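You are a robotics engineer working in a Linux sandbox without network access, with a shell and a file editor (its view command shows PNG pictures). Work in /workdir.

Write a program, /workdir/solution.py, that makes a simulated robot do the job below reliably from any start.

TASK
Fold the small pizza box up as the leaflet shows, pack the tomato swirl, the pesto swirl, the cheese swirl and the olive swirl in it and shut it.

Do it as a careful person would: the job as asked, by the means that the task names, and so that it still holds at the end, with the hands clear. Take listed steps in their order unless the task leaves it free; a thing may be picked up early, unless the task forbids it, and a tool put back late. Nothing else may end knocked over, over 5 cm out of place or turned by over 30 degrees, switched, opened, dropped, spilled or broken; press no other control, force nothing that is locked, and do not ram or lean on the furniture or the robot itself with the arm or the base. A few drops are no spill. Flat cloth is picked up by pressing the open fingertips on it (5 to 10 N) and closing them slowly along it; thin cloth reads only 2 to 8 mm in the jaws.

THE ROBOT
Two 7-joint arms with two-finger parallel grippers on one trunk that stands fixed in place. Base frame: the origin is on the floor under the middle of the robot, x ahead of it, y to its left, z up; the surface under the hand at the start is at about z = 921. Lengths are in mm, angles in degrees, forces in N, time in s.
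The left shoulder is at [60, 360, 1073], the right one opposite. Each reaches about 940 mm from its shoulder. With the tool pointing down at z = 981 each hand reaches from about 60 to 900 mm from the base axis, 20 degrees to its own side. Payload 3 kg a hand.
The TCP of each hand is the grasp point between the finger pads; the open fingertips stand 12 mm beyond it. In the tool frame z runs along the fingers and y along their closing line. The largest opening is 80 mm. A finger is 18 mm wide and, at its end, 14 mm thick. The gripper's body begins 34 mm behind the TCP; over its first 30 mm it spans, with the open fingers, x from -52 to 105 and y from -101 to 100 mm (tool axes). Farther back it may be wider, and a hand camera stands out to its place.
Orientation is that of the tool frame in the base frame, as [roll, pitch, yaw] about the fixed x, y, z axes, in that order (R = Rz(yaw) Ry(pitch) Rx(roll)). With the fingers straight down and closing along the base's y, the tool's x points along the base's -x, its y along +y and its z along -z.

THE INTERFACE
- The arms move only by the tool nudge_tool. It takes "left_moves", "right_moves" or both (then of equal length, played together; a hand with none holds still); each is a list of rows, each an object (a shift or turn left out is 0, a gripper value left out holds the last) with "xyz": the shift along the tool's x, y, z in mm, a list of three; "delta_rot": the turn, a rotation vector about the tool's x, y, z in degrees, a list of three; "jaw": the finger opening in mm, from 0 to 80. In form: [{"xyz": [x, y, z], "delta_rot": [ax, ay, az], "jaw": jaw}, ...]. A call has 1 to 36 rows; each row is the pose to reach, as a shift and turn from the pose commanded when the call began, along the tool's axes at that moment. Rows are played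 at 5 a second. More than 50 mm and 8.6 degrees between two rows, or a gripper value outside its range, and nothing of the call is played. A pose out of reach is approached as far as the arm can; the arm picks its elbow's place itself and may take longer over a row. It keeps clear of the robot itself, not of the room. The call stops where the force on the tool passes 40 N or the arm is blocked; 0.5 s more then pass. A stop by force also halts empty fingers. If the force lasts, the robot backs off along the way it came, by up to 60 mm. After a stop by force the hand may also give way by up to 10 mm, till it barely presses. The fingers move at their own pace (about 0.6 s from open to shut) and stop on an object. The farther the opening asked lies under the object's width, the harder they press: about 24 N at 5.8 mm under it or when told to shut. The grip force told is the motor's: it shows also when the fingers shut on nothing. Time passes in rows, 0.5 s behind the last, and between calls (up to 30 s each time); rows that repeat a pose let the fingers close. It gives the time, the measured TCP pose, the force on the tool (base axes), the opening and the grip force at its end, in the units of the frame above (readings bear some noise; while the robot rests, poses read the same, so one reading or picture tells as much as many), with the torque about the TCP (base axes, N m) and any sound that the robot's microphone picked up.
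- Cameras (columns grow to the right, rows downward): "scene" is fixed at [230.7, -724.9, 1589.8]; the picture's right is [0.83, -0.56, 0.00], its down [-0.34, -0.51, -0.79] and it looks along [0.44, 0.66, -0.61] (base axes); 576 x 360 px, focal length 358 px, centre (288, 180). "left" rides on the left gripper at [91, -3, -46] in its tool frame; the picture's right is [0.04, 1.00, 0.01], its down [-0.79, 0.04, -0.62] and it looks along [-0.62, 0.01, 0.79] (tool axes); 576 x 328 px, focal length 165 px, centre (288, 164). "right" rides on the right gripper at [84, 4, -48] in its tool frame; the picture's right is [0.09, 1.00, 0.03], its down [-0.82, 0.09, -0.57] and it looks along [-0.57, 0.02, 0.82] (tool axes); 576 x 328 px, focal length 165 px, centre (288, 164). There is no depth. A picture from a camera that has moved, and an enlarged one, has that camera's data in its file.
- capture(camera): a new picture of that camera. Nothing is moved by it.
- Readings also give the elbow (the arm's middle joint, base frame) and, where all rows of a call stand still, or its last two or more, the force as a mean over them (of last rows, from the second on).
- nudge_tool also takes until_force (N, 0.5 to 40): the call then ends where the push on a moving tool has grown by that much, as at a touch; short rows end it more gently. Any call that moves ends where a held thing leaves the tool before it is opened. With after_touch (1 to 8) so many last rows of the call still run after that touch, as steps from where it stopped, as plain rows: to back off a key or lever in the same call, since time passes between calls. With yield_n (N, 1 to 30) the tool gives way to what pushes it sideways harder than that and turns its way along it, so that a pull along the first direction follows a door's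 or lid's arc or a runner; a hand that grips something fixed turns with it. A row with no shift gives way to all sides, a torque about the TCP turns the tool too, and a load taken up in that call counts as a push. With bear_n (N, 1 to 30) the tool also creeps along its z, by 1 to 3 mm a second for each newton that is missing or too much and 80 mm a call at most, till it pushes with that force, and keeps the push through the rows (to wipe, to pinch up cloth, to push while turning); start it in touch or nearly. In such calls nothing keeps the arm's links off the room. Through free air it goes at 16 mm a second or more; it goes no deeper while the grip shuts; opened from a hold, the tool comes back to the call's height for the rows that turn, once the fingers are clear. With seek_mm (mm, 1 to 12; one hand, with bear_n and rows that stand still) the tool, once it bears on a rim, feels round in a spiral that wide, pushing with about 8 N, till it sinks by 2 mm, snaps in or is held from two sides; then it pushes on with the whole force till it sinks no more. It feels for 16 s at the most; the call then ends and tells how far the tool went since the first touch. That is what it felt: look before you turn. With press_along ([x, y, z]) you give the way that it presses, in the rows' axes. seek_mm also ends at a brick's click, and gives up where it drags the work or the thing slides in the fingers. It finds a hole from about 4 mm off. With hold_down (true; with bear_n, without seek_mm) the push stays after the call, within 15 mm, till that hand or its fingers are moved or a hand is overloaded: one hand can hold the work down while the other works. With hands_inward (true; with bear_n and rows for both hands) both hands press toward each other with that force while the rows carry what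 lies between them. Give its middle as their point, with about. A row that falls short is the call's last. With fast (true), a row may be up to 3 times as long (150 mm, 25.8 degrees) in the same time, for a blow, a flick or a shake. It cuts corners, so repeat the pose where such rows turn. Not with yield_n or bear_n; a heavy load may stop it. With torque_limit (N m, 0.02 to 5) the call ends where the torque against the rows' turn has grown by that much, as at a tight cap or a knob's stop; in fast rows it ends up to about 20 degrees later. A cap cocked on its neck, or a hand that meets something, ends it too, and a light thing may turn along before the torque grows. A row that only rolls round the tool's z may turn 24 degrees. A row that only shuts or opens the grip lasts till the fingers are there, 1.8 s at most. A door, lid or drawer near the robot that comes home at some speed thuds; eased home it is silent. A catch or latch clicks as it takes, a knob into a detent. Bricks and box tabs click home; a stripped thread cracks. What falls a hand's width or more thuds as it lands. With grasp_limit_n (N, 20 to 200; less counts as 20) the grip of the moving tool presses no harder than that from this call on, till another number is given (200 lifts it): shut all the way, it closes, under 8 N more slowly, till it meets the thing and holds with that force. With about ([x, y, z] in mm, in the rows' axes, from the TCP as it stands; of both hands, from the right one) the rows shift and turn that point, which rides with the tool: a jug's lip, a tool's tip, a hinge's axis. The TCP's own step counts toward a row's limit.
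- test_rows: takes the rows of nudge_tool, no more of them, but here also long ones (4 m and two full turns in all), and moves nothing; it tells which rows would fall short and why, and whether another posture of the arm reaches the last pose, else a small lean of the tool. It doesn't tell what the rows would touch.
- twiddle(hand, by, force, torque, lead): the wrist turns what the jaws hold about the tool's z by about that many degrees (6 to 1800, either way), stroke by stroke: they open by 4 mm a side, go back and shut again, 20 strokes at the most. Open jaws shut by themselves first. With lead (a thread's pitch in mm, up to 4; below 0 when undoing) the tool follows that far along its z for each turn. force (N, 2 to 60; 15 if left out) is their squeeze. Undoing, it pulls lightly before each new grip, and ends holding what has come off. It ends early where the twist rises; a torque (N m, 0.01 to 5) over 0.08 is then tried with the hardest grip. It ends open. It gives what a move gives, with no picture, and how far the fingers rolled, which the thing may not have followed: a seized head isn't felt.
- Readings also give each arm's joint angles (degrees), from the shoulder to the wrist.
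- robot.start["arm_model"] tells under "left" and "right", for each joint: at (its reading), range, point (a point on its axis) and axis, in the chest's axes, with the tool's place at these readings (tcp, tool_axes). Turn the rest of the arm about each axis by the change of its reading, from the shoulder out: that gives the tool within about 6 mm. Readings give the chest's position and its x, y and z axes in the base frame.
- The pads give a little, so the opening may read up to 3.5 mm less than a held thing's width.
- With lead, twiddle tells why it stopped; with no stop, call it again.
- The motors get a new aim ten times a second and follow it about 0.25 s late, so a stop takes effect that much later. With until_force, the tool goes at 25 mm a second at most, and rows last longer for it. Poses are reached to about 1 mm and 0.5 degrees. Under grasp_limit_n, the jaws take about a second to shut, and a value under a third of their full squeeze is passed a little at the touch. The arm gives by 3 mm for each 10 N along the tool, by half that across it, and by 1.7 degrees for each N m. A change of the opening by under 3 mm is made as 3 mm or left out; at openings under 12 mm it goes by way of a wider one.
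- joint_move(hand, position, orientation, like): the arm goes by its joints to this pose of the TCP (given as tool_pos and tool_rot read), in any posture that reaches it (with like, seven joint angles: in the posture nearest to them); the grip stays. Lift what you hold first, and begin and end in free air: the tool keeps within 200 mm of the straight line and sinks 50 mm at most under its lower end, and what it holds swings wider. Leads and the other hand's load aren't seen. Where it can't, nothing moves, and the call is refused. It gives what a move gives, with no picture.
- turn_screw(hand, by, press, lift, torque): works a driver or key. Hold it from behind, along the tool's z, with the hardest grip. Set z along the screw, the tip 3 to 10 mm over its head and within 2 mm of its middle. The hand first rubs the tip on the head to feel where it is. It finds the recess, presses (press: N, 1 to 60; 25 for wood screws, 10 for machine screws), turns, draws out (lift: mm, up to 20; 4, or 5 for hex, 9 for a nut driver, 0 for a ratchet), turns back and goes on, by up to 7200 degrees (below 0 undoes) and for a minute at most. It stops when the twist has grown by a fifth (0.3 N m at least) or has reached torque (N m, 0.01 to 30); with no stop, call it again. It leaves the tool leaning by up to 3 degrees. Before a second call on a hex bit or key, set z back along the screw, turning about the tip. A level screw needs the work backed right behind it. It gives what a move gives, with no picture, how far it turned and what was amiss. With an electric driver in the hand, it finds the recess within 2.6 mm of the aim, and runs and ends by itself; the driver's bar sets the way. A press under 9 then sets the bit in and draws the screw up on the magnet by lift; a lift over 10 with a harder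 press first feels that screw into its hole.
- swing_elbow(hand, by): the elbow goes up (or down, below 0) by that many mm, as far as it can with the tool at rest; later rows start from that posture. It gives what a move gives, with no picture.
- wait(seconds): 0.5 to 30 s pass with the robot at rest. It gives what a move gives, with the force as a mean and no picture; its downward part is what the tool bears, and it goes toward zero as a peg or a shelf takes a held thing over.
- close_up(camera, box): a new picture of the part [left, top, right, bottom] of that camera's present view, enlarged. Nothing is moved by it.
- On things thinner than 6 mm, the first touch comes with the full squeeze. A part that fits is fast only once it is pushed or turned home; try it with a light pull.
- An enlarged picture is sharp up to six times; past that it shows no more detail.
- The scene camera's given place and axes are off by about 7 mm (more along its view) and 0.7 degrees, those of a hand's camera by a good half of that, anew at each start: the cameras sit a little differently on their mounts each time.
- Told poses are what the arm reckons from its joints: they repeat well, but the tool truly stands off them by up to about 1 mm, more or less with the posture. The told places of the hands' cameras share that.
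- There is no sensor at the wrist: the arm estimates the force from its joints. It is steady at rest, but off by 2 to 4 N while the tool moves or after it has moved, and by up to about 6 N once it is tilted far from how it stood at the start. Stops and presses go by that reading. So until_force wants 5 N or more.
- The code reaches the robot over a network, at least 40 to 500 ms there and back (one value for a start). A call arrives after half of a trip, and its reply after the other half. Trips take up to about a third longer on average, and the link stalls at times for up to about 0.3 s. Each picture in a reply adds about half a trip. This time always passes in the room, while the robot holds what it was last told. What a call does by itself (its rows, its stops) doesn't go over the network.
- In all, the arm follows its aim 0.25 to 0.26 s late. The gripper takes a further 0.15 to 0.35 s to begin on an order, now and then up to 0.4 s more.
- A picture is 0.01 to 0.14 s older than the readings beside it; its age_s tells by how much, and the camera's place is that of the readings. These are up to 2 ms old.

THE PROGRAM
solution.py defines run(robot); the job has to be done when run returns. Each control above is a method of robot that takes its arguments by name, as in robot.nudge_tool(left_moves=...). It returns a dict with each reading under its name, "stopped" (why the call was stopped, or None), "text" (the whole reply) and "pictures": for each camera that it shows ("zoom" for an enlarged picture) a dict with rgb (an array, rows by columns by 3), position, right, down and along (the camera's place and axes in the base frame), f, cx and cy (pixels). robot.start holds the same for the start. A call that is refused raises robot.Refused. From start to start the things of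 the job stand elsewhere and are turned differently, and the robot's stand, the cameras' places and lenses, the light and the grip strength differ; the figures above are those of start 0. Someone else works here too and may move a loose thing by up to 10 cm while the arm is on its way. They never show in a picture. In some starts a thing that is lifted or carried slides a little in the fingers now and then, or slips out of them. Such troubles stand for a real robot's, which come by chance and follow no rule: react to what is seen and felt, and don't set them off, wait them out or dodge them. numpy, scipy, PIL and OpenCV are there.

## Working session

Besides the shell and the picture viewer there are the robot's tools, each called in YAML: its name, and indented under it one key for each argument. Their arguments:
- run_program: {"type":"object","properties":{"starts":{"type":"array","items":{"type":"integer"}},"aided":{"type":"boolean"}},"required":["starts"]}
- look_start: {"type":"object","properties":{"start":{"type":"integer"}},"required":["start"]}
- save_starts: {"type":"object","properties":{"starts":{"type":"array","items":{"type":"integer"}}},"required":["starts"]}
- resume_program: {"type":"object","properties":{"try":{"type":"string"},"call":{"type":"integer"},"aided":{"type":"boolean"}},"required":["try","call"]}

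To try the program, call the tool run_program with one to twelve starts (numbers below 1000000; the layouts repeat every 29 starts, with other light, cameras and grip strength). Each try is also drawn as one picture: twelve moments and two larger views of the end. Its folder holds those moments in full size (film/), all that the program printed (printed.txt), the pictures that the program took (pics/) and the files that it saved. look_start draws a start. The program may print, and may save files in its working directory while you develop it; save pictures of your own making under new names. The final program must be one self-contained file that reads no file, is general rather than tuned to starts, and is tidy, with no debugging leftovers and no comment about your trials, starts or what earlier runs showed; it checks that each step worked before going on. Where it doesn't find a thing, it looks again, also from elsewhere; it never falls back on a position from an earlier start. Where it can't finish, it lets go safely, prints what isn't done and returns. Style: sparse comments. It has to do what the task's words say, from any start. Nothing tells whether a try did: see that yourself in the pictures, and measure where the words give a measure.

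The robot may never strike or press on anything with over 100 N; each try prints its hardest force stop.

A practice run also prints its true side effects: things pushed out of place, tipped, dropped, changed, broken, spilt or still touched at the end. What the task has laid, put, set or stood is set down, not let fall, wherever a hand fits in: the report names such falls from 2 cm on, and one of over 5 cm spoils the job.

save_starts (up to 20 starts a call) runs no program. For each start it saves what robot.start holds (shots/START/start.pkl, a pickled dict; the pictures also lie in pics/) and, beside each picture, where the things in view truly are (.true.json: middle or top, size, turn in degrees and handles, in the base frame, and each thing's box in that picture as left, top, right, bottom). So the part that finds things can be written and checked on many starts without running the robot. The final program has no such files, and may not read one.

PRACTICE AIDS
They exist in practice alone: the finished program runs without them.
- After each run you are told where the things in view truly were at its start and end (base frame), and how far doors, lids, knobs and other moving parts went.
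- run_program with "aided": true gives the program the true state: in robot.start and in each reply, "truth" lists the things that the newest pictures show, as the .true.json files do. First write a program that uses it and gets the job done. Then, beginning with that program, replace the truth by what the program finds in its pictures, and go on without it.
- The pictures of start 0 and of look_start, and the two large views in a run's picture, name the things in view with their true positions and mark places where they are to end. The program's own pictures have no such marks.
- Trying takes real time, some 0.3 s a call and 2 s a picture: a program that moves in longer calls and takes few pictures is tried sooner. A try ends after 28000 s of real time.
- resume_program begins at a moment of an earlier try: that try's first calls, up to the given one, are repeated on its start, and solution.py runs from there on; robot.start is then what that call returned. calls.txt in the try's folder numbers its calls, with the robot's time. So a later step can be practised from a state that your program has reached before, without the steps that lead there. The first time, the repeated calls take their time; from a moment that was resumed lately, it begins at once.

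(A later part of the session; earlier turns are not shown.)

run_program:
  starts: [2912,2920,2903,2926]
  aided: true

```text
start 2912: the program ran to its end; ended at 1349 s after 565 calls; force stops 7, the hardest at 48 N; side effects: none; picture: runs/079_start2912/film.png
truly, at the start (base frame, mm): small pizza box middle [530.0, -40.0, 927.0], turned -134.0 degrees; tomato swirl middle [616.0, 384.0, 949.0], turned 42.0 degrees; small pizza box inside top [531.0, -42.0, 929.0], turned -134.0 degrees; pesto swirl middle [526.0, 292.0, 949.0], turned -134.0 degrees; cheese swirl middle [594.0, 267.0, 949.0], turned -136.0 degrees; olive swirl middle [532.0, 393.0, 949.0], turned -38.0 degrees; small pizza box left side middle [607.0, 41.0, 927.0], turned to 0.0 degrees (shut 90.0, open 0.0); small pizza box back wall middle [615.0, -121.0, 927.0], turned to -0.0 degrees (shut 90.0, open 0.0); small pizza box right side middle [453.0, -122.0, 927.0], turned to 0.0 degrees (shut 90.0, open 0.0); small pizza box front wall middle [445.0, 40.0, 927.0], turned to -0.0 degrees (shut 90.0, open 0.0); small pizza box left back ear middle [692.0, -40.0, 927.0], turned to 0.0 degrees (shut 90.0, open 0.0); small pizza box wall top middle [424.0, 60.0, 927.0], turned to -0.0 degrees (shut 90.0, open 0.0); small pizza box right back ear middle [537.0, -202.0, 927.0], turned to 0.0 degrees (shut 90.0, open 0.0); small pizza box left front ear middle [522.0, 122.0, 927.0], turned to -0.0 degrees (shut 90.0, open 0.0); small pizza box right front ear middle [367.0, -41.0, 927.0], turned to -0.0 degrees (shut 90.0, open 0.0); small pizza box inner wall middle [403.0, 80.0, 927.0], turned to -0.0 degrees (shut 90.0, open 0.0)
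truly, at the end (base frame, mm): small pizza box lid middle [609.0, -100.0, 979.0], turned to 91.6 degrees (shut 90.0, open 0.0); small pizza box right lid wing middle [669.0, -50.0, 960.0], turned to 102.3 degrees (shut 90.0, open 0.0); small pizza box left lid wing middle [552.0, -156.0, 960.0], turned to 97.0 degrees (shut 90.0, open 0.0); small pizza box left side middle [549.0, -163.0, 953.0], turned to 89.2 degrees (shut 90.0, open 0.0); small pizza box right side middle [678.0, -47.0, 953.0], turned to 89.2 degrees (shut 90.0, open 0.0); small pizza box back wall middle [551.0, -36.0, 953.0], turned to 87.5 degrees (shut 90.0, open 0.0); small pizza box wall top middle [673.0, -171.0, 978.0], turned to 90.3 degrees (shut 90.0, open 0.0); small pizza box inner wall middle [671.0, -168.0, 953.0], turned to 88.9 degrees (shut 90.0, open 0.0); small pizza box front wall middle [675.0, -173.0, 953.0], turned to 89.4 degrees (shut 90.0, open 0.0); pop-up socket tower middle [697.0, -417.0, 990.0], slid to 160.0 (shut 0.0, open -6.0); small serving board middle [580.0, 320.0, 931.0], turned 180.0 degrees
truly, parts that move: small pizza box left side turns from 90 (shut) to 0 (open) degrees: 0 at the start, 0 to 136.9 on the way, 89.2 at the end; small pizza box back wall turns from 90 (shut) to 0 (open) degrees: -0 at the start, -0.1 to 90.7 on the way, 87.5 at the end; small pizza box right side turns from 90 (shut) to 0 (open) degrees: 0 at the start, 0 to 138.9 on the way, 89.2 at the end; small pizza box front wall turns from 90 (shut) to 0 (open) degrees: -0 at the start, -5.3 to 90.5 on the way, 89.4 at the end; small pizza box left back ear turns from 90 (shut) to 0 (open) degrees: 0 at the start, -4.7 to 165.5 on the way, 89.4 at the end; small pizza box wall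 top turns from 90 (shut) to 0 (open) degrees: -0 at the start, -0.2 to 98 on the way, 90.3 at the end; small pizza box right back ear turns from 90 (shut) to 0 (open) degrees: 0 at the start, -9 to 166.3 on the way, 89.4 at the end; small pizza box left front ear turns from 90 (shut) to 0 (open) degrees: -0 at the start, -4.7 to 143.5 on the way, 89.6 at the end
lay_out 0 0; A move failed: a hand was stopped
A move failed: a hand was stopped
A move failed: a hand was stopped
A move failed: a hand was stopped
fold_sides 102 231; A move failed: a hand was stopped
A move failed: a hand was stopped
fold_ears 206 474; A move failed: a hand was stopped
fold_front 262 647; fold_lid 296 730; pack 436 1087; shut 523 1241; The box is folded, packed and shut.

start 2920: the program ran to its end; ended at 997 s after 452 calls; force stops 0; side effects: bm yoke tipped; bm yoke on the floor; picture: runs/079_start2920/film.png
truly, at the start (base frame, mm): small pizza box middle [580.0, -243.0, 935.0], turned 100.0 degrees; tomato swirl middle [578.0, 83.0, 959.0], turned 82.0 degrees; small pizza box inside top [578.0, -244.0, 937.0], turned 100.0 degrees; pesto swirl middle [683.0, 91.0, 959.0], turned -142.0 degrees; cheese swirl middle [557.0, 10.0, 959.0], turned 79.0 degrees; olive swirl middle [650.0, -10.0, 959.0], turned 116.0 degrees; small serving board middle [624.0, 43.0, 940.0], turned 174.0 degrees; small pizza box left side middle [600.0, -354.0, 935.0], turned to 0.0 degrees (shut 90.0, open 0.0); small pizza box left back ear middle [485.0, -375.0, 935.0], turned to 0.0 degrees (shut 90.0, open 0.0); small pizza box back wall middle [464.0, -265.0, 935.0], turned to -0.0 degrees (shut 90.0, open 0.0); small pizza box left front ear middle [715.0, -333.0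, 935.0], turned to -0.0 degrees (shut 90.0, open 0.0); small pizza box front wall middle [695.0, -222.0, 935.0], turned to -0.0 degrees (shut 90.0, open 0.0); small pizza box right side middle [560.0, -133.0, 935.0], turned to 0.0 degrees (shut 90.0, open 0.0); small pizza box wall top middle [723.0, -217.0, 935.0], turned to -0.0 degrees (shut 90.0, open 0.0); small pizza box right back ear middle [445.0, -154.0, 935.0], turned to 0.0 degrees (shut 90.0, open 0.0); small pizza box left lid wing middle [369.0, -385.0, 935.0], turned to 0.0 degrees (shut 90.0, open 0.0)
truly, at the end (base frame, mm): small pizza box lid middle [498.0, -220.0, 987.0], turned to 91.7 degrees (shut 90.0, open 0.0); small pizza box left lid wing middle [443.0, -279.0, 967.0], turned to 93.6 degrees (shut 90.0, open 0.0); small pizza box right lid wing middle [557.0, -166.0, 967.0], turned to 95.7 degrees (shut 90.0, open 0.0); small pizza box left side middle [441.0, -286.0, 961.0], turned to 89.2 degrees (shut 90.0, open 0.0); small pizza box right side middle [564.0, -164.0, 961.0], turned to 89.2 degrees (shut 90.0, open 0.0); small pizza box wall top middle [565.0, -288.0, 986.0], turned to 90.6 degrees (shut 90.0, open 0.0); small pizza box back wall middle [438.0, -159.0, 961.0], turned to 87.9 degrees (shut 90.0, open 0.0); small pizza box lid flap middle [559.0, -282.0, 967.0], turned to 88.0 degrees (shut 90.0, open 0.0); small pizza box inner wall middle [562.0, -285.0, 961.0], turned to 88.6 degrees (shut 90.0, open 0.0); small pizza box front wall middle [567.0, -290.0, 961.0], turned to 89.4 degrees (shut 90.0, open 0.0); small serving board middle [602.0, 16.0, 940.0], turned 176.0 degrees
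truly, parts that move: small pizza box left side turns from 90 (shut) to 0 (open) degrees: 0 at the start, 0 to 138.8 on the way, 89.2 at the end; small pizza box left back ear turns from 90 (shut) to 0 (open) degrees: 0 at the start, -8.7 to 165 on the way, 92.9 at the end; small pizza box back wall turns from 90 (shut) to 0 (open) degrees: -0 at the start, -1.3 to 90.6 on the way, 87.9 at the end; small pizza box left front ear turns from 90 (shut) to 0 (open) degrees: -0 at the start, -8.8 to 140.6 on the way, 89.6 at the end; small pizza box front wall turns from 90 (shut) to 0 (open) degrees: -0 at the start, -0 to 90.5 on the way, 89.4 at the end; small pizza box right side turns from 90 (shut) to 0 (open) degrees: 0 at the start, 0 to 137 on the way, 89.2 at the end; small pizza box wall top turns from 90 (shut) to 0 (open) degrees: -0 at the start, -0 to 98 on the way, 90.6 at the end; small pizza box right back ear turns from 90 (shut) to 0 (open) degrees: 0 at the start, -5 to 165.1 on the way, 92.9 at the end
lay_out 0 0; fold_sides 67 142; fold_ears 118 254; fold_front 168 408; fold_lid 205 494; A move failed: the right hand fell short of its pose
pack 307 728; shut 406 889; The box is folded, packed and shut.

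start 2903: the program ran to its end; ended at 730 s after 278 calls; force stops 9, the hardest at 50 N; side effects: none; picture: runs/079_start2903/film.png
truly, at the start (base frame, mm): small pizza box middle [647.0, -19.0, 931.0], turned -160.0 degrees; tomato swirl middle [786.0, 349.0, 954.0], turned 4.0 degrees; small pizza box inside top [648.0, -20.0, 933.0], turned -160.0 degrees; pesto swirl middle [674.0, 263.0, 954.0], turned -36.0 degrees; cheese swirl middle [797.0, 252.0, 954.0], turned 139.0 degrees; olive swirl middle [666.0, 343.0, 954.0], turned 43.0 degrees; small pizza box right side middle [542.0, -58.0, 931.0], turned to 0.0 degrees (shut 90.0, open 0.0); small pizza box right back ear middle [583.0, -167.0, 931.0], turned to 0.0 degrees (shut 90.0, open 0.0); small pizza box right front ear middle [501.0, 52.0, 931.0], turned to -0.0 degrees (shut 90.0, open 0.0); small pizza box back wall middle [688.0, -129.0, 931.0], turned to -0.0 degrees (shut 90.0, open 0.0); small pizza box inner wall middle [586.0, 145.0, 931.0], turned to -0.0 degrees (shut 90.0, open 0.0); small pizza box front wall middle [606.0, 91.0, 931.0], turned to -0.0 degrees (shut 90.0, open 0.0); small pizza box wall top middle [596.0, 118.0, 931.0], turned to -0.0 degrees (shut 90.0, open 0.0); small pizza box right lid wing middle [633.0, -272.0, 931.0], turned to 0.0 degrees (shut 90.0, open 0.0); small pizza box left side middle [752.0, 20.0, 931.0], turned to 0.0 degrees (shut 90.0, open 0.0); small pizza box lid middle [727.0, -234.0, 931.0], turned to 0.0 degrees (shut 90.0, open 0.0)
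truly, at the end (base frame, mm): small pizza box middle [492.0, 38.0, 931.0], turned 62.0 degrees; tomato swirl middle [786.0, 349.0, 954.0], turned 4.0 degrees; small pizza box inside top [490.0, 39.0, 933.0], turned 62.0 degrees; pesto swirl middle [674.0, 263.0, 954.0], turned -36.0 degrees; cheese swirl middle [797.0, 252.0, 954.0], turned 139.0 degrees; olive swirl middle [666.0, 343.0, 954.0], turned 43.0 degrees; small pizza box right side middle [535.0, 118.0, 957.0], turned to 80.4 degrees (shut 90.0, open 0.0); small pizza box left side middle [449.0, -42.0, 957.0], turned to 80.7 degrees (shut 90.0, open 0.0); small pizza box right back ear middle [448.0, 133.0, 961.0], turned to 98.2 degrees (shut 90.0, open 0.0); small pizza box left back ear middle [388.0, 23.0, 961.0], turned to 97.6 degrees (shut 90.0, open 0.0); small pizza box right front ear middle [600.0, 50.0, 961.0], turned to 87.7 degrees (shut 90.0, open 0.0); small pizza box left front ear middle [543.0, -60.0, 961.0], turned to 84.7 degrees (shut 90.0, open 0.0); small pizza box inner wall middle [579.0, -9.0, 988.0], turned to 64.7 degrees (shut 90.0, open 0.0); small pizza box wall top middle [600.0, -20.0, 975.0], turned to 41.1 degrees (shut 90.0, open 0.0); small pizza box front wall middle [587.0, -13.0, 952.0], turned to 52.0 degrees (shut 90.0, open 0.0); small pizza box back wall middle [389.0, 93.0, 931.0], turned to 0.0 degrees (shut 90.0, open 0.0)
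truly, parts that move: small pizza box right side turns from 90 (shut) to 0 (open) degrees: 0 at the start, -0.1 to 137.3 on the way, 80.4 at the end; small pizza box right back ear turns from 90 (shut) to 0 (open) degrees: 0 at the start, -5.6 to 166.6 on the way, 98.2 at the end; small pizza box right front ear turns from 90 (shut) to 0 (open) degrees: -0 at the start, -5.6 to 149.8 on the way, 87.7 at the end; small pizza box back wall turns from 90 (shut) to 0 (open) degrees: -0 at the start, -1.9 to 14 on the way, 0 at the end; small pizza box inner wall turns from 90 (shut) to 0 (open) degrees: -0 at the start, -0 to 111 on the way, 64.7 at the end; small pizza box front wall turns from 90 (shut) to 0 (open) degrees: -0 at the start, -8.2 to 90.5 on the way, 52 at the end; small pizza box wall top turns from 90 (shut) to 0 (open) degrees: -0 at the start, -0.1 to 71.4 on the way, 41.1 at the end; small pizza box right lid wing turns from 90 (shut) to 0 (open) degrees: 0 at the start, -0.1 to 4.2 on the way, 1.4 at the end
lay_out 0 0; fold_sides 77 178; fold_ears 144 338; A move failed: a hand was stopped
fold_front 198 504; A move failed: a hand was stopped
A move failed: a hand was stopped
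A move failed: a hand was stopped
A move failed: a hand was stopped
Stopped: the tabs did not click home. Not done: the front wall, the wings and flap, packing the swirls, shutting the lid.

start 2926: the program crashed; ended at 626 s after 256 calls; force stops 9, the hardest at 48 N; side effects: none; picture: runs/079_start2926/film.png
truly, at the start (base frame, mm): small pizza box middle [706.0, -223.0, 919.0], turned 60.0 degrees; tomato swirl middle [759.0, 195.0, 940.0], turned -152.0 degrees; small pizza box inside top [704.0, -222.0, 920.0], turned 60.0 degrees; pesto swirl middle [742.0, 268.0, 940.0], turned -112.0 degrees; cheese swirl middle [852.0, 218.0, 940.0], turned -30.0 degrees; olive swirl middle [851.0, 287.0, 940.0], turned -65.0 degrees; small pizza box lid middle [507.0, -110.0, 919.0], turned to 0.0 degrees (shut 90.0, open 0.0); small pizza box back wall middle [604.0, -165.0, 919.0], turned to -0.0 degrees (shut 90.0, open 0.0); small pizza box right lid wing middle [554.0, -20.0, 919.0], turned to 0.0 degrees (shut 90.0, open 0.0); small pizza box right back ear middle [660.0, -68.0, 919.0], turned to 0.0 degrees (shut 90.0, open 0.0); small pizza box left lid wing middle [453.0, -197.0, 919.0], turned to 0.0 degrees (shut 90.0, open 0.0); small pizza box left back ear middle [549.0, -263.0, 919.0], turned to 0.0 degrees (shut 90.0, open 0.0); small pizza box lid flap middle [413.0, -57.0, 919.0], turned to 0.0 degrees (shut 90.0, open 0.0); small pizza box right side middle [761.0, -126.0, 919.0], turned to 0.0 degrees (shut 90.0, open 0.0); small pizza box left side middle [650.0, -321.0, 919.0], turned to 0.0 degrees (shut 90.0, open 0.0); small serving board middle [785.0, 254.0, 923.0], turned -82.0 degrees
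truly, at the end (base frame, mm): small pizza box middle [478.0, -16.0, 919.0], turned 61.0 degrees; tomato swirl middle [759.0, 195.0, 940.0], turned -152.0 degrees; small pizza box inside top [477.0, -15.0, 921.0], turned 61.0 degrees; pesto swirl middle [742.0, 268.0, 940.0], turned -112.0 degrees; cheese swirl middle [852.0, 218.0, 940.0], turned -30.0 degrees; olive swirl middle [851.0, 287.0, 940.0], turned -65.0 degrees; small pizza box right side middle [523.0, 63.0, 944.0], turned to 80.4 degrees (shut 90.0, open 0.0); small pizza box left side middle [433.0, -95.0, 944.0], turned to 80.2 degrees (shut 90.0, open 0.0); small pizza box right back ear middle [437.0, 80.0, 949.0], turned to 101.3 degrees (shut 90.0, open 0.0); small pizza box left back ear middle [374.0, -29.0, 949.0], turned to 97.9 degrees (shut 90.0, open 0.0); small pizza box right front ear middle [587.0, -6.0, 949.0], turned to 86.0 degrees (shut 90.0, open 0.0); small pizza box left front ear middle [527.0, -114.0, 949.0], turned to 84.7 degrees (shut 90.0, open 0.0); small pizza box inner wall middle [564.0, -64.0, 975.0], turned to 64.6 degrees (shut 90.0, open 0.0); small pizza box front wall middle [572.0, -68.0, 939.0], turned to 52.0 degrees (shut 90.0, open 0.0); small pizza box back wall middle [376.0, 42.0, 919.0], turned to 0.7 degrees (shut 90.0, open 0.0); small pizza box left lid wing middle [225.0, 10.0, 919.0], turned to -0.0 degrees (shut 90.0, open 0.0)
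truly, parts that move: small pizza box lid turns from 90 (shut) to 0 (open) degrees: 0 at the start, -1.2 to 0 on the way, -1.2 at the end; small pizza box back wall turns from 90 (shut) to 0 (open) degrees: -0 at the start, -0 to 15.2 on the way, 0.7 at the end; small pizza box right lid wing turns from 90 (shut) to 0 (open) degrees: 0 at the start, 0 to 4.7 on the way, 1.4 at the end; small pizza box right back ear turns from 90 (shut) to 0 (open) degrees: 0 at the start, -6.2 to 172 on the way, 101.3 at the end; small pizza box left lid wing turns from 90 (shut) to 0 (open) degrees: 0 at the start, 0 to 0 on the way, -0 at the end; small pizza box left back ear turns from 90 (shut) to 0 (open) degrees: 0 at the start, -5.4 to 171 on the way, 97.9 at the end; small pizza box lid flap turns from 90 (shut) to 0 (open) degrees: 0 at the start, 0 to 0 on the way, 0 at the end; small pizza box right side turns from 90 (shut) to 0 (open) degrees: 0 at the start, 0 to 137.6 on the way, 80.4 at the end
lay_out 0 0; fold_sides 70 140; fold_ears 122 252; A move failed: a hand was stopped
fold_front 177 414; A move failed: a hand was stopped
A move failed: a hand was stopped
A move failed: a hand was stopped
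A move failed: a hand was stopped
Traceback (most recent call last):
  File "solution.py", line 1337, in run
    step()
    ~~~~^^
  File "solution.py", line 1428, in step
    try: f(self)
         ~^^^^^^
  File "solution.py", line 1144, in fold_front
    raise Failed('the tabs did not click home')
<run_path>.Failed: the tabs did not click home

During handling of the above exception, another exception occurred:

Traceback (most recent call last):
  File "solution.py", line 1339, in run
    job.get_clear()
    ~~~~~~~~~~~~~^^
  File "solution.py", line 1023, in get_clear
    if g.go({s: [(*g.cmd[s], jaws[s])] * 5 + [self.lifted(s)] for s in SIDES}, mm=20):
       ~~~~^^^^^^^^^^^^^^^^^^^^^^^^^^^^^^^^^^^^^^^^^^^^^^^^^^^^^^^^^^^^^^^^^^^^^^^^^^
  File "solution.py", line 129, in go
    self.last = self.robot.nudge_tool(**moves, **options)
                ~~~~~~~~~~~~~~~~~~~~~^^^^^^^^^^^^^^^^^^^^
  File "solution.py", line 1364, in call
    try: r = f(**k)
             ~^^^^^
Refused: 80.2 is not a number from 0 to 80
```

```bash
cd /workdir && cat src/core.py src/hands.py
```

```text
import re

import numpy as np
import cv2
from scipy.ndimage import gaussian_filter1d
from scipy.sparse import coo_matrix
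from scipy.sparse.csgraph import dijkstra
from scipy.spatial import cKDTree
from scipy.spatial.transform import Rotation as Rot

SIDES = ('left', 'right')
SIGN = {'left': 1, 'right': -1}
OTHER = {'left': 'right', 'right': 'left'}
SHOULDER = {s: np.array([60., 360 * k, 1073]) for s, k in SIGN.items()}
X, Y, Z = np.eye(3)


class Failed(Exception):
    pass


def vec(*a):
    return np.array(a, float)


def unit(v):
    return np.asarray(v, float) / np.linalg.norm(v)


def norm(v):
    return float(np.linalg.norm(v))


def wrap(deg):
    return (deg + 180) % 360 - 180


def cos(deg):
    return np.cos(np.radians(deg))


def sin(deg):
    return np.sin(np.radians(deg))


def heading(v):
    return float(np.degrees(np.arctan2(v[1], v[0])))


def turn(axis, deg):
    return Rot.from_rotvec(unit(axis) * np.radians(deg)).as_matrix()


def rotvec(R):
    return np.degrees(Rot.from_matrix(R).as_rotvec())


def down(yaw, toward=X, lean=0):
    """Fingers down, the camera toward the robot at yaw 0; the wrist leans toward a direction."""
    return turn(np.cross(Z, toward), lean) @ turn(Z, yaw) @ np.diag([-1., 1., -1.])


class Frame:
    """A place on the table. The box's frame has x toward its front wall."""

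    def __init__(self, origin, yaw):
        self.o, self.yaw, self.R = np.array(origin, float), float(yaw), turn(Z, yaw)

    def world(self, p):
        return self.o + np.asarray(p, float) @ self.R.T

    def local(self, p):
        return (np.asarray(p, float) - self.o) @ self.R

    def pose(self, p, R, jaw=None, spot=(0, 0, 12)):
        """The tool pose that puts a spot of the hand at p."""
        Q = self.R @ R
        return self.world(p) - Q @ vec(*spot), Q, jaw


class Rig:
    def __init__(self, robot):
        self.robot = robot
        self.last = robot.start
        self.carrying = False
        self.cmd = {s: self.pose(s) for s in SIDES}
        self.clicks = 0

    def pose(self, s):
        return (vec(*self.last[s + '_tool_pos']),
                Rot.from_euler('xyz', self.last[s + '_tool_rot'], degrees=True).as_matrix())

    def spot(self, s, spot=(0, 0, 12)):
        p, R = self.pose(s)
        return p + R @ vec(*spot)

    def force(self, s):
        return vec(*self.last[s + '_force'])

    def dense(self, s, way, mm, deg):
        p, R = self.cmd[s]
        out = []
        for q, Q, *jaw in way:
            rv = rotvec(R.T @ Q)
            n = int(np.ceil(max(1, norm(q - p) / mm - 1e-6, norm(rv) / deg - 1e-6)))
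            for i in range(1, n + 1):
                out.append((p + (q - p) * i / n, R @ Rot.from_rotvec(rv * i / n, degrees=True).as_matrix(),
                            jaw[0] if jaw else None))
            p, R = q, Q
        return out

    def go(self, ways, mm=45, deg=8, tries=1, **options):
        """Plays waypoints (position, rotation, jaw) for one or both hands. False if a force ended all tries."""
        ways = {s: self.dense(s, w, mm, deg) for s, w in ways.items()}
        n = max(len(w) for w in ways.values())
        for w in ways.values():
            w += [w[-1]] * (n - len(w))
        i = 0
        while i < n:
            m = min(36, n - i)
            for s, w in ways.items():
                m = next((k for k in range(m) if norm(rotvec(self.cmd[s][1].T @ w[i + k][1])) > 160), m)
            moves = {}
            for s, w in ways.items():
                p, R = self.cmd[s]
                moves[s + '_moves'] = [
                    dict(xyz=(R.T @ (q - p)).tolist(), delta_rot=rotvec(R.T @ Q).tolist(),
                         **({} if jaw is None else {'jaw': float(jaw)})) for q, Q, jaw in w[i:i + m]]
            self.last = self.robot.nudge_tool(**moves, **options)
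            self.clicks += ''.join(re.findall('heard:.*', self.last['text'])).count('click')
            if self.last['stopped']:
                self.cmd = {s: self.pose(s) for s in SIDES}
                row = re.search(r'row (\d+)', self.last['stopped'])
                i += min(int(row[1]) if row else m, m) - 1
                if self.carrying or 'left the tool' not in self.last['stopped']:
                    tries, mm, deg = tries - 1, min(mm, 6), min(deg, 4)
                return tries > 0 and self.go({s: w[i:] for s, w in ways.items()}, mm, deg, tries, **options)
            i += m
            for s, w in ways.items():
                self.cmd[s] = w[i - 1][:2]
                if 'bear_n' in options:
                    self.cmd[s] = self.pose(s)
                elif norm(self.pose(s)[0] - self.cmd[s][0]) > 16:
                    self.cmd[s] = self.pose(s)
                    raise Failed('the %s hand fell short of its pose' % s)
        return True

    def settle(self, *sides):
        """In free air the commanded pose is the measured one."""
        for s in sides:
            p, R = self.pose(s)
            if norm(p - self.cmd[s][0]) > 1.6:
                self.cmd[s] = (p, R)

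    def wound(self, s, p, R):
        """Yaw (in the wrist's range) and lean of a pose."""
        axis = np.cross(Z, -R[:, 2])
        lean = np.zeros(3) if norm(axis) < 1e-9 else unit(axis) * np.degrees(np.arccos(np.clip(-R[2, 2], -1, 1)))
        yaw = heading((Rot.from_rotvec(-lean, degrees=True).as_matrix() @ R)[:, 1]) - 90
        middle = heading(p - SHOULDER[s]) - 45 * SIGN[s]
        return middle + wrap(yaw - middle), lean

    def sweep(self, s, a, b, n):
        (ya, la), (yb, lb) = self.wound(s, *a[:2]), self.wound(s, *b[:2])
        return [(a[0] + (b[0] - a[0]) * t,
                 Rot.from_rotvec(la + (lb - la) * t, degrees=True).as_matrix() @ down(ya + (yb - ya) * t),
                 b[2] if len(b) > 2 else None) for t in np.arange(1, n + 1) / n]

    def steps(self, s, a, b):
        (ya, la), (yb, lb) = self.wound(s, *a[:2]), self.wound(s, *b[:2])
        return int(np.ceil(max(1, norm(b[0] - a[0]) / 45, np.hypot(yb - ya, norm(lb - la)) / 7.5)))

    def fly(self, *legs):
        """Free-air legs, each {side: pose}; the hands keep in step and the elbows end up high."""
        sides = [s for s in SIDES if any(s in leg for leg in legs)]
        at = {s: self.cmd[s] for s in sides}
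        ways = {s: [] for s in sides}
        for leg in legs:
            to = {s: leg.get(s, at[s]) for s in sides}
            n = max(self.steps(s, at[s], to[s]) for s in sides)
            for s in sides:
                ways[s] += self.sweep(s, at[s], to[s], n)
            at = to
        if not self.go(ways, mm=50, deg=8.5):
            raise Failed('a hand was stopped on its way')
        for s in sides:
            across = unit(np.cross(Z, self.cmd[s][0] - SHOULDER[s]))
            if abs((self.last[s + '_elbow'] - SHOULDER[s]) @ across) > 90:
                self.last = self.robot.swing_elbow(hand=s, by=250)
        self.settle(*sides)


TOE = (-9, 0, 12)
STAGGER = 35  # Hands that face each other stand this far to either side, clear of the forearms.


def ray(deg):
    return vec(cos(deg), 0, sin(deg))


def lid_point(a, reach, off=CARD / 2):
    """A point of the lid when it has swung up by a degrees, the back wall first."""
    return (vec(-91.5, 0, CARD / 2) + 51.2 * ray(180 - min(90.5, .93 * a))
            + reach * ray(180 - a) + off * ray(270 - a))


class Hands:
    """The single moves of the folding, in the frame of the box."""

    def __init__(self, robot):
        self.robot = robot
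        self.rig = Rig(robot)
        self.box = Frame((0, 0, 921), 0)
        self.angles = dict.fromkeys(CREASES, 0.)
        self.high = 140

    def lifted(self, s, z=None, pose=None):
        p, *rest = pose or self.rig.cmd[s]
        return (p + Z * max(0, self.box.o[2] + (z or self.high) + 12 - p[2]), *rest)

    def travel(self, goals):
        """Up, apart, round, together and, slowly at the last, down."""
        g = self.rig
        up = {s: self.lifted(s) for s in SIDES}
        over = {**up, **{s: self.lifted(s, pose=goal) for s, goal in goals.items()}}
        middle = np.mean([over[s][0][1] for s in SIDES])

        def apart(poses):
            return {s: (within_reach(s, p + Y * SIGN[s] * max(0, 160 - SIGN[s] * (p[1] - middle))), *rest)
                    for s, (p, *rest) in poses.items()}

        turning = max(norm(rotvec(up[s][1].T @ over[s][1])) for s in SIDES) > 35
        g.fly(up, *[apart(up), apart(over)] * turning, over, {s: self.lifted(s, 75, goals[s]) for s in goals})
        low = {s: [goal] for s, goal in goals.items() if goal[0][2] < self.box.o[2] + 87}
        if low:
            self.play(low, mm=11)

    def play(self, ways, **options):
        if not self.rig.go(ways, **options):
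            raise Failed('a hand was stopped')

    def work(self, s, way, **options):
        self.play({s: way}, **options)

    def pressed(self, s, depth):
        """The pose that presses the fingertips on the card; the arm's give makes about 2 N a millimetre."""
        p, R = self.rig.cmd[s]
        low = p[2] + 12 * R[2, 2] - np.abs(R[2, :2]) @ (9, 13.5)
        return p + Z * (self.box.o[2] + CARD - depth - low), R

    def hold(self, s, force=19):
        self.work(s, [self.pressed(s, 6)], mm=2)
        depth = 6 + np.clip((force - self.rig.force(s)[2]) / 2.5, -2, 7)
        self.work(s, [self.pressed(s, depth)], mm=2)

    def pinch(self, *sides):
        g = self.rig
        self.play({s: [(*g.cmd[s], 0)] * 4 for s in sides})
        if not all(.8 < g.last[s + '_opening'] < 7 for s in sides):
            raise Failed('the card is not between the fingers')

    def let_go(self, *sides, jaw=None):
        g = self.rig
        if jaw:
            g.go({s: [(*g.cmd[s], jaw)] * 3 for s in sides})
        for s in sides:
            g.cmd[s] = g.pose(s)
        g.fly({s: self.lifted(s) for s in sides})

    def presser(self, p, away, lean, forward=0):
        return self.box.pose((*p, 11), turn(Y, forward) @ down(heading(-away), away, lean), 0)

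    def wall_grip(self, s, u, lean=15):
        R = turn(X, -SIGN[s]) @ down(90 + 90 * np.sign(u), X * np.sign(u), lean)
        return self.box.pose((u, 87 * SIGN[s], 33), R, np.interp(self.angles[s + ' side'], [65, 86], [70, 28]))

    def slide(self, way, spots):
        """Presses on the flat blank and slides it through a list of places."""
        g, b = self.rig, self.box
        line = unit((*(spots['left'] - spots['right']), 0)) if len(spots) == 2 else Y @ b.R
        self.travel({s: self.presser(p, line * SIGN[s], 6) for s, p in spots.items()})
        self.play({s: [self.pressed(s, 4)] for s in spots}, mm=2)
        frames = [Frame((x, y, b.o[2]), yaw) for x, y, yaw in way]
        self.play({s: [(f.world(b.local(g.cmd[s][0])), f.R @ b.R.T @ g.cmd[s][1]) for f in frames] for s in spots},
                  mm=15)
        self.note('slid')
        self.box = frames[-1]
        self.let_go(*spots)

    def carry(self, s, goal):
        b = self.box
        self.travel({s: self.wall_grip(s, -50), OTHER[s]: self.aside(OTHER[s], b, goal)})
        self.pinch(s)
        p, R = self.rig.cmd[s]
        self.box = Frame((*goal.o[:2], b.o[2]), goal.yaw)
        self.work(s, [(self.box.world(b.local(p)), goal.R @ b.R.T @ R)], mm=15, deg=3)
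        self.let_go(s, jaw=28)

    def aside(self, s, *places):
        y = SIGN[s] * max(SIGN[s] * f.o[1] + 330 for f in places)
        return within_reach(s, vec(places[0].o[0] - 130, y, self.box.o[2] + 230)), down(-45 * SIGN[s]), 80

    def release(self, s):
        """Eases the pressing hand off, so that the card sinks back gently, and lifts both."""
        self.work(s, [self.pressed(s, 1)], mm=4)
        self.work(s, [self.pressed(s, -9)], mm=1.5)
        self.let_go(*SIDES)

    def tilt(self, t, u, hinge, length, raised):
        """Starts a crease: t pins its flap to the table, a pad of the other hand lifts the opposite flap's edge."""
        s, k = OTHER[t], -SIGN[t]
        edge = vec(2 * hinge, 0, 0) + length * ray(raised)

        def at(bite, z, a=0):
            r, _, z = turn(Y, -a) @ (edge + (-bite, 0, z - min(7, edge[2])))
            lean = np.interp(z, [1, 15, 150], [4.2, 12, 36])
            R = turn(Y, -k * a / 3) @ down(0, Y * k, lean)
            return self.box.pose((u, k * (r - hinge), z), R, 50, (0, 25 * k, 12))

        way = [at(np.interp(a, [20, 45], [6, 8]), -.7, a) for a in (6, 9, *range(12, 53, 4))]
        self.travel({s: at(-13, 9), t: self.presser((u + 15 * k, -k * (hinge + 10.5)), -Y * k, 14, 11 * k)})
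        self.hold(t, 21)
        self.work(s, [at(-9, 9), at(-7, 4), at(-5, -.7), at(6, -.7), at(6, -.7), at(6, -.7, 4)], mm=3)
        self.note('bite')
        self.work(s, way)
        self.robot.wait(seconds=3.5)
        self.note('top', look=True)
        self.work(s, way[:4:-1] + [at(-20, 0, 18)])
        self.release(t)

    def tilt_tray(self, t):
        """Starts the flap's crease: t pins the flap, the other hand swings the tray up about it."""
        s, hinge = OTHER[t], self.box.world((-315.8, 0, CARD / 2))
        self.travel({s: self.wall_grip(s, 25, 25), t: self.presser((-326.3, 0), -X, 14)})
        self.pinch(s)
        self.hold(t, 21)
        p, R = self.rig.cmd[s]
        way = [(hinge + Q @ (p - hinge), Q @ R) for Q in (turn(self.box.R[:, 1], -a) for a in range(0, 49, 3))]
        self.work(s, way)
        self.robot.wait(seconds=3.5)
        self.note('top', look=True)
        self.work(s, way[:6:-1])
        self.work(t, [self.pressed(t, -30)], mm=8)
        self.work(s, way[6::-1], mm=12)
        self.let_go(s, jaw=28)

    def fold_over(self, s, holder, hinge, out, radius, now, over):
        """Pushes a raised flap over with the shut fingers and waits for the crease to set."""
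        def at(a, gap=0):
            r = gap + np.interp(a, [4, 45], [max(radius, (radius + 7) * cos(now)), radius])
            p = hinge + turn(np.cross(out, Z), a) @ (out * r - Z * CARD / 2) + Z * CARD / 2
            return self.box.pose(p, down(heading(-out), out, np.interp(a, [0, 90, 155, 178], [4, 20, 20, 0])), 0, TOE)

        start = max(4, now - 30)
        self.travel({s: at(start, 20), OTHER[s]: holder})
        self.hold(OTHER[s])
        self.work(s, [at(a) for a in np.linspace(start, over, int((over - start) / 7) + 1)], mm=10)
        self.robot.wait(seconds=5)
        self.note('over', over)
        self.work(s, [at(a) for a in np.linspace(over, 55, 8)] + [at(50, 25)])
        self.let_go(*SIDES)

    def push_ear(self, s, end, now, over):
        """One hand holds the far side wall; a finger of the other pushes an ear round toward its own wall."""
        k = SIGN[s]

        def at(a):
            p = (vec(88.3 * end, 86.5 * k, 31) + 36 * vec(end * cos(a), -k * sin(a), 0)
                 + CARD / 2 * vec(end * sin(a), k * cos(a), 0))
            pad = k * p[1] + np.interp(a, [80, 100], [13.5, 0])
            jaw = 54 if a < 105 else np.interp(a, [105, 130], [106, 88.1]) - pad
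            return self.box.pose((p[0] + 9 * end, k * (pad + jaw / 2), p[2]), down(90 + 90 * end), jaw)

        start = min(now - 28, 60)
        self.travel({OTHER[s]: self.wall_grip(OTHER[s], -55 * end, 20), s: at(start)})
        self.pinch(OTHER[s])
        self.work(s, [at(a) for a in np.linspace(start, over, int((over - start) / 6))])
        self.robot.wait(seconds=5)
        self.note('over', over, self.rig.last[s + '_opening'])
        self.work(s, [(*at(a)[:2], at(a - 14)[2]) for a in np.linspace(over, 68, 14)])
        self.let_go(*SIDES, jaw=54)

    def on_front(self, s, u, z, lean, jaw, y=0):
        """Fingers astride the front wall; y picks a spot of the hand toward the outer finger."""
        R = down(-90 * SIGN[s], X, lean)
        return self.box.pose((u, 14 * SIGN[s], z), R, jaw, (0, np.sign(R[0, 1]) * y, 12))

    def lift_front(self, s):
        """The tray is raised for a moment so that a pad gets a full hold on the far edge."""
        t = OTHER[s]
        self.travel({t: self.wall_grip(t, -58, 22), s: self.on_front(s, 208, 9, 4.2, 50, 25)})
        self.pinch(t)
        p, R = self.rig.cmd[t]
        self.work(t, [(p + Z * 14, R)], mm=5)
        self.work(s, [self.on_front(s, u, z, 12, 50, 25) for u, z in ((206, 6), (204, 4), (192.5, 4))], mm=3)
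        self.work(t, [(p, R)], mm=5)
        self.note('bite')
        way = [self.on_front(s, *front_point(a, min(4, a / 3), min(4, a / 3), np.interp(a, [30, 75], [43, 37])),
                             12, 50, 25) for a in [3, *range(6, 87, 4)]]
        self.work(s, way, mm=10)
        self.robot.wait(seconds=3)
        self.note('lifted', look=True)
        self.work(s, way[:9:-3], mm=20)
        self.let_go(*SIDES, jaw=50)

    def roll_front(self, s):
        """Pushes the front wall upright, rolls the inner wall over the ears and squeezes the two together.

        The other hand bears on both back ears, which keeps the sides upright and so the front ears low.
        """
        g, t = self.rig, OTHER[s]
        now = vec(*[self.angles[name] for name in ('front', 'top', 'inner')]) - (3, 0, 0)
        upright = np.maximum(now + (0, 5, 4), (91, 0, 0))
        level = upright + vec(0, .9, .1) * max(0, 180 - upright.sum())

        def pushing(angles, gap=0):
            way = sum(angles)
            if way < 90:
                p = front_point(*angles, 49) + (gap, -np.interp(way, [45, 90], [9, 17]))
            else:
                p = front_point(*angles, 32) + gap * ray(way - 90)[::2]
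            return self.on_front(s, *p, 0, 32, -29.5)

        def on_ears(z, jaw):
            return self.box.pose((-84, 0, z), down(0, -X, 25), jaw)

        way = [pushing(now, 14)] + [pushing(a) for a in (*np.linspace(now, upright, 6), *np.linspace(upright, level, 9))]
        self.travel({t: on_ears(62, 80), s: way[0]})
        self.work(t, [on_ears(48, 80)] + [on_ears(48 - d / 4, 80 - d) for d in (0, 7, 14, 21) for _ in range(3)], mm=2.5)
        self.work(s, way + [self.on_front(s, 95.5, z, 0, 32, 16) for z in range(44, 12, -3)], mm=5, tries=2)
        self.note('down', look=True)
        self.work(s, [self.on_front(s, 94, 14, 0, 0, 11)] + [self.on_front(s, 88.2, 16, 0, 0)] * 5, tries=2)
        self.note('shut', look=True)
        if g.last[s + '_opening'] > 22:
            raise Failed('the inner wall did not go down')
        g.fly({t: self.lifted(t, 75)}, {t: self.aside(t, self.box)})
        self.seat_tabs(s)

    def seat_tabs(self, s):
        """Leaning the pinch inward draws the tabs into their slots; the palm presses them home."""
        def at(z, lean, jaw):
            return self.on_front(s, 88.2, z, lean, jaw)

        for _ in range(4):
            self.work(s, [at(12, 0, 0)] * 4 + [at(10, -8, 0)] * 2 + [at(10, -8, 15)] * 4 + [at(12, 0, 15)]
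                      + [at(4, 0, 15)] * 2, mm=2, deg=3, tries=2)
            self.note('seat', self.rig.clicks, look=True)
            if self.rig.clicks >= 2:
                self.rig.go({s: [at(-4, 0, 15)] * 4}, mm=1.5)
                self.note('home', self.rig.clicks, look=True)
                break
        self.work(s, [at(14, 0, 15)] + [at(14, 0, jaw) for jaw in (24, 40, 64) for _ in range(2)])
        self.let_go(s, jaw=64)

    def lift_lid(self, s):
        """Creases the back wall, lifting by the flap, while the other hand draws the tray within reach."""
        b, t = self.box, OTHER[s]
        grip = self.wall_grip(t, 25, 30)

        def shift(a):
            return -b.R[:, 0] * np.interp(a, [50, 100], [0, 140])

        def at(a, jaw=None):
            flap = np.interp(a, [0, 100], [self.angles['flap'] - 3, 30])
            p = (vec(-91.5, 30 * SIGN[s], CARD / 2) + np.interp(a, [0, 30], [224.3, 227.3]) * ray(180 - a)
                 + 24 * ray(180 - flap - a))
            return Frame(b.o + shift(a), b.yaw).pose(p, down(-90 * SIGN[s], -X, 88 - flap - a), jaw)

        def swing(angles):
            self.play({s: [at(a) for a in angles], t: [(grip[0] + shift(a), grip[1]) for a in angles]})

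        self.travel({t: grip, s: at(0, 36)})
        self.pinch(*SIDES)
        swing(range(0, 101, 4))
        self.robot.wait(seconds=5)
        self.note('lifted', look=True)
        swing([*range(100, 50, -4), 50])
        self.work(s, [at(50, 50)] * 3)

    def on_lid(self, s, p, y=53.5):
        R = down(-90 * SIGN[s], -X, 28)
        return self.box.pose(p + Y * 12 * SIGN[s], R, 80, (0, np.sign(R[0, 1]) * y, 12))

    def lower_lid(self, s):
        """Pushes the lid over from behind, a finger at the back wall, till the wings are in."""
        g, t = self.rig, OTHER[s]
        self.work(t, [(*g.cmd[t], 28)] * 5 + [self.wall_grip(t, 62, 33)], mm=20)
        self.pinch(t)
        self.work(s, [self.lifted(s, 240), self.on_lid(s, (-325, 0, 265)), self.on_lid(s, (-325, 0, 95))], mm=35)
        self.work(s, [self.on_lid(s, lid_point(a, 173) - 14 * ray(118)) for a in range(30, 61, 5)]
                  + [self.on_lid(s, lid_point(a, np.interp(a, [75, 92, 108, 125], [158, 140, 135, 86])))
                     for a in range(65, 138, 3)], mm=22)
        self.note('over', look=True)
        p, R = g.cmd[t]
        self.work(t, [(p, R, 28)] * 4 + [(p - R[:, 2] * 50, R), self.at_flap((150, 0, 125))], mm=25)
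        self.work(s, [self.on_lid(s, lid_point(a, 86)) for a in (144, 152)]
                  + [self.on_lid(s, lid_point(a, 72.5), 40) for a in (156, 160)], mm=10)
        self.note('down', look=True)

    def at_flap(self, p, lean=25):
        return self.box.pose(p, down(180, X, lean), 40, TOE)

    def tuck_flap(self, s):
        t, at = OTHER[s], self.at_flap

        def tuck(a, flap, reach):
            return at(lid_point(a, 173.1, 0) + reach * ray(180 - a - flap) + CARD / 2 * ray(270 - a - flap))

        self.work(t, [at((112, 0, 125)), tuck(160, 35, 37)], mm=25)
        self.work(t, [tuck(160, a, np.interp(a, [45, 120], [36, 24])) for a in range(45, 121, 15)], mm=4)
        self.note('tucked', look=True)
        self.play({s: [self.on_lid(s, lid_point(a, 72.5), 40) for a in range(160, 172)],
                   t: [tuck(a, 120, 24) for a in range(160, 172)]})
        self.work(t, [at((100, 0, 63)), at((100, 0, 105), 15), at((60, 0, 105), 10)], mm=15)

    def press_lid(self, s):
        self.work(s, [self.at_flap((60, 0, 59), 10)], mm=4)
        self.note('press', look=True)
        self.robot.wait(seconds=6)
        self.let_go(*SIDES)


def front_point(wall, top, inner, reach):
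    """(u, z) of a point on the inner wall's outer face, with the three front creases at these angles."""
    way = wall + top + inner
    return (vec(91.5, 0, CARD / 2) + 51 * ray(wall) + 7.1 * ray(wall + top)
            + reach * ray(way) + CARD / 2 * ray(way - 90))[::2]


def within_reach(s, p, most=760):
    d, most = distance(p, SHOULDER[s]), min(most, 88 + np.sqrt(705 ** 2 - (p[2] + 207 - SHOULDER[s][2]) ** 2))
    return p + (p - SHOULDER[s]) * (1, 1, 0) * (np.clip(d, 290, most) / d - 1)
```

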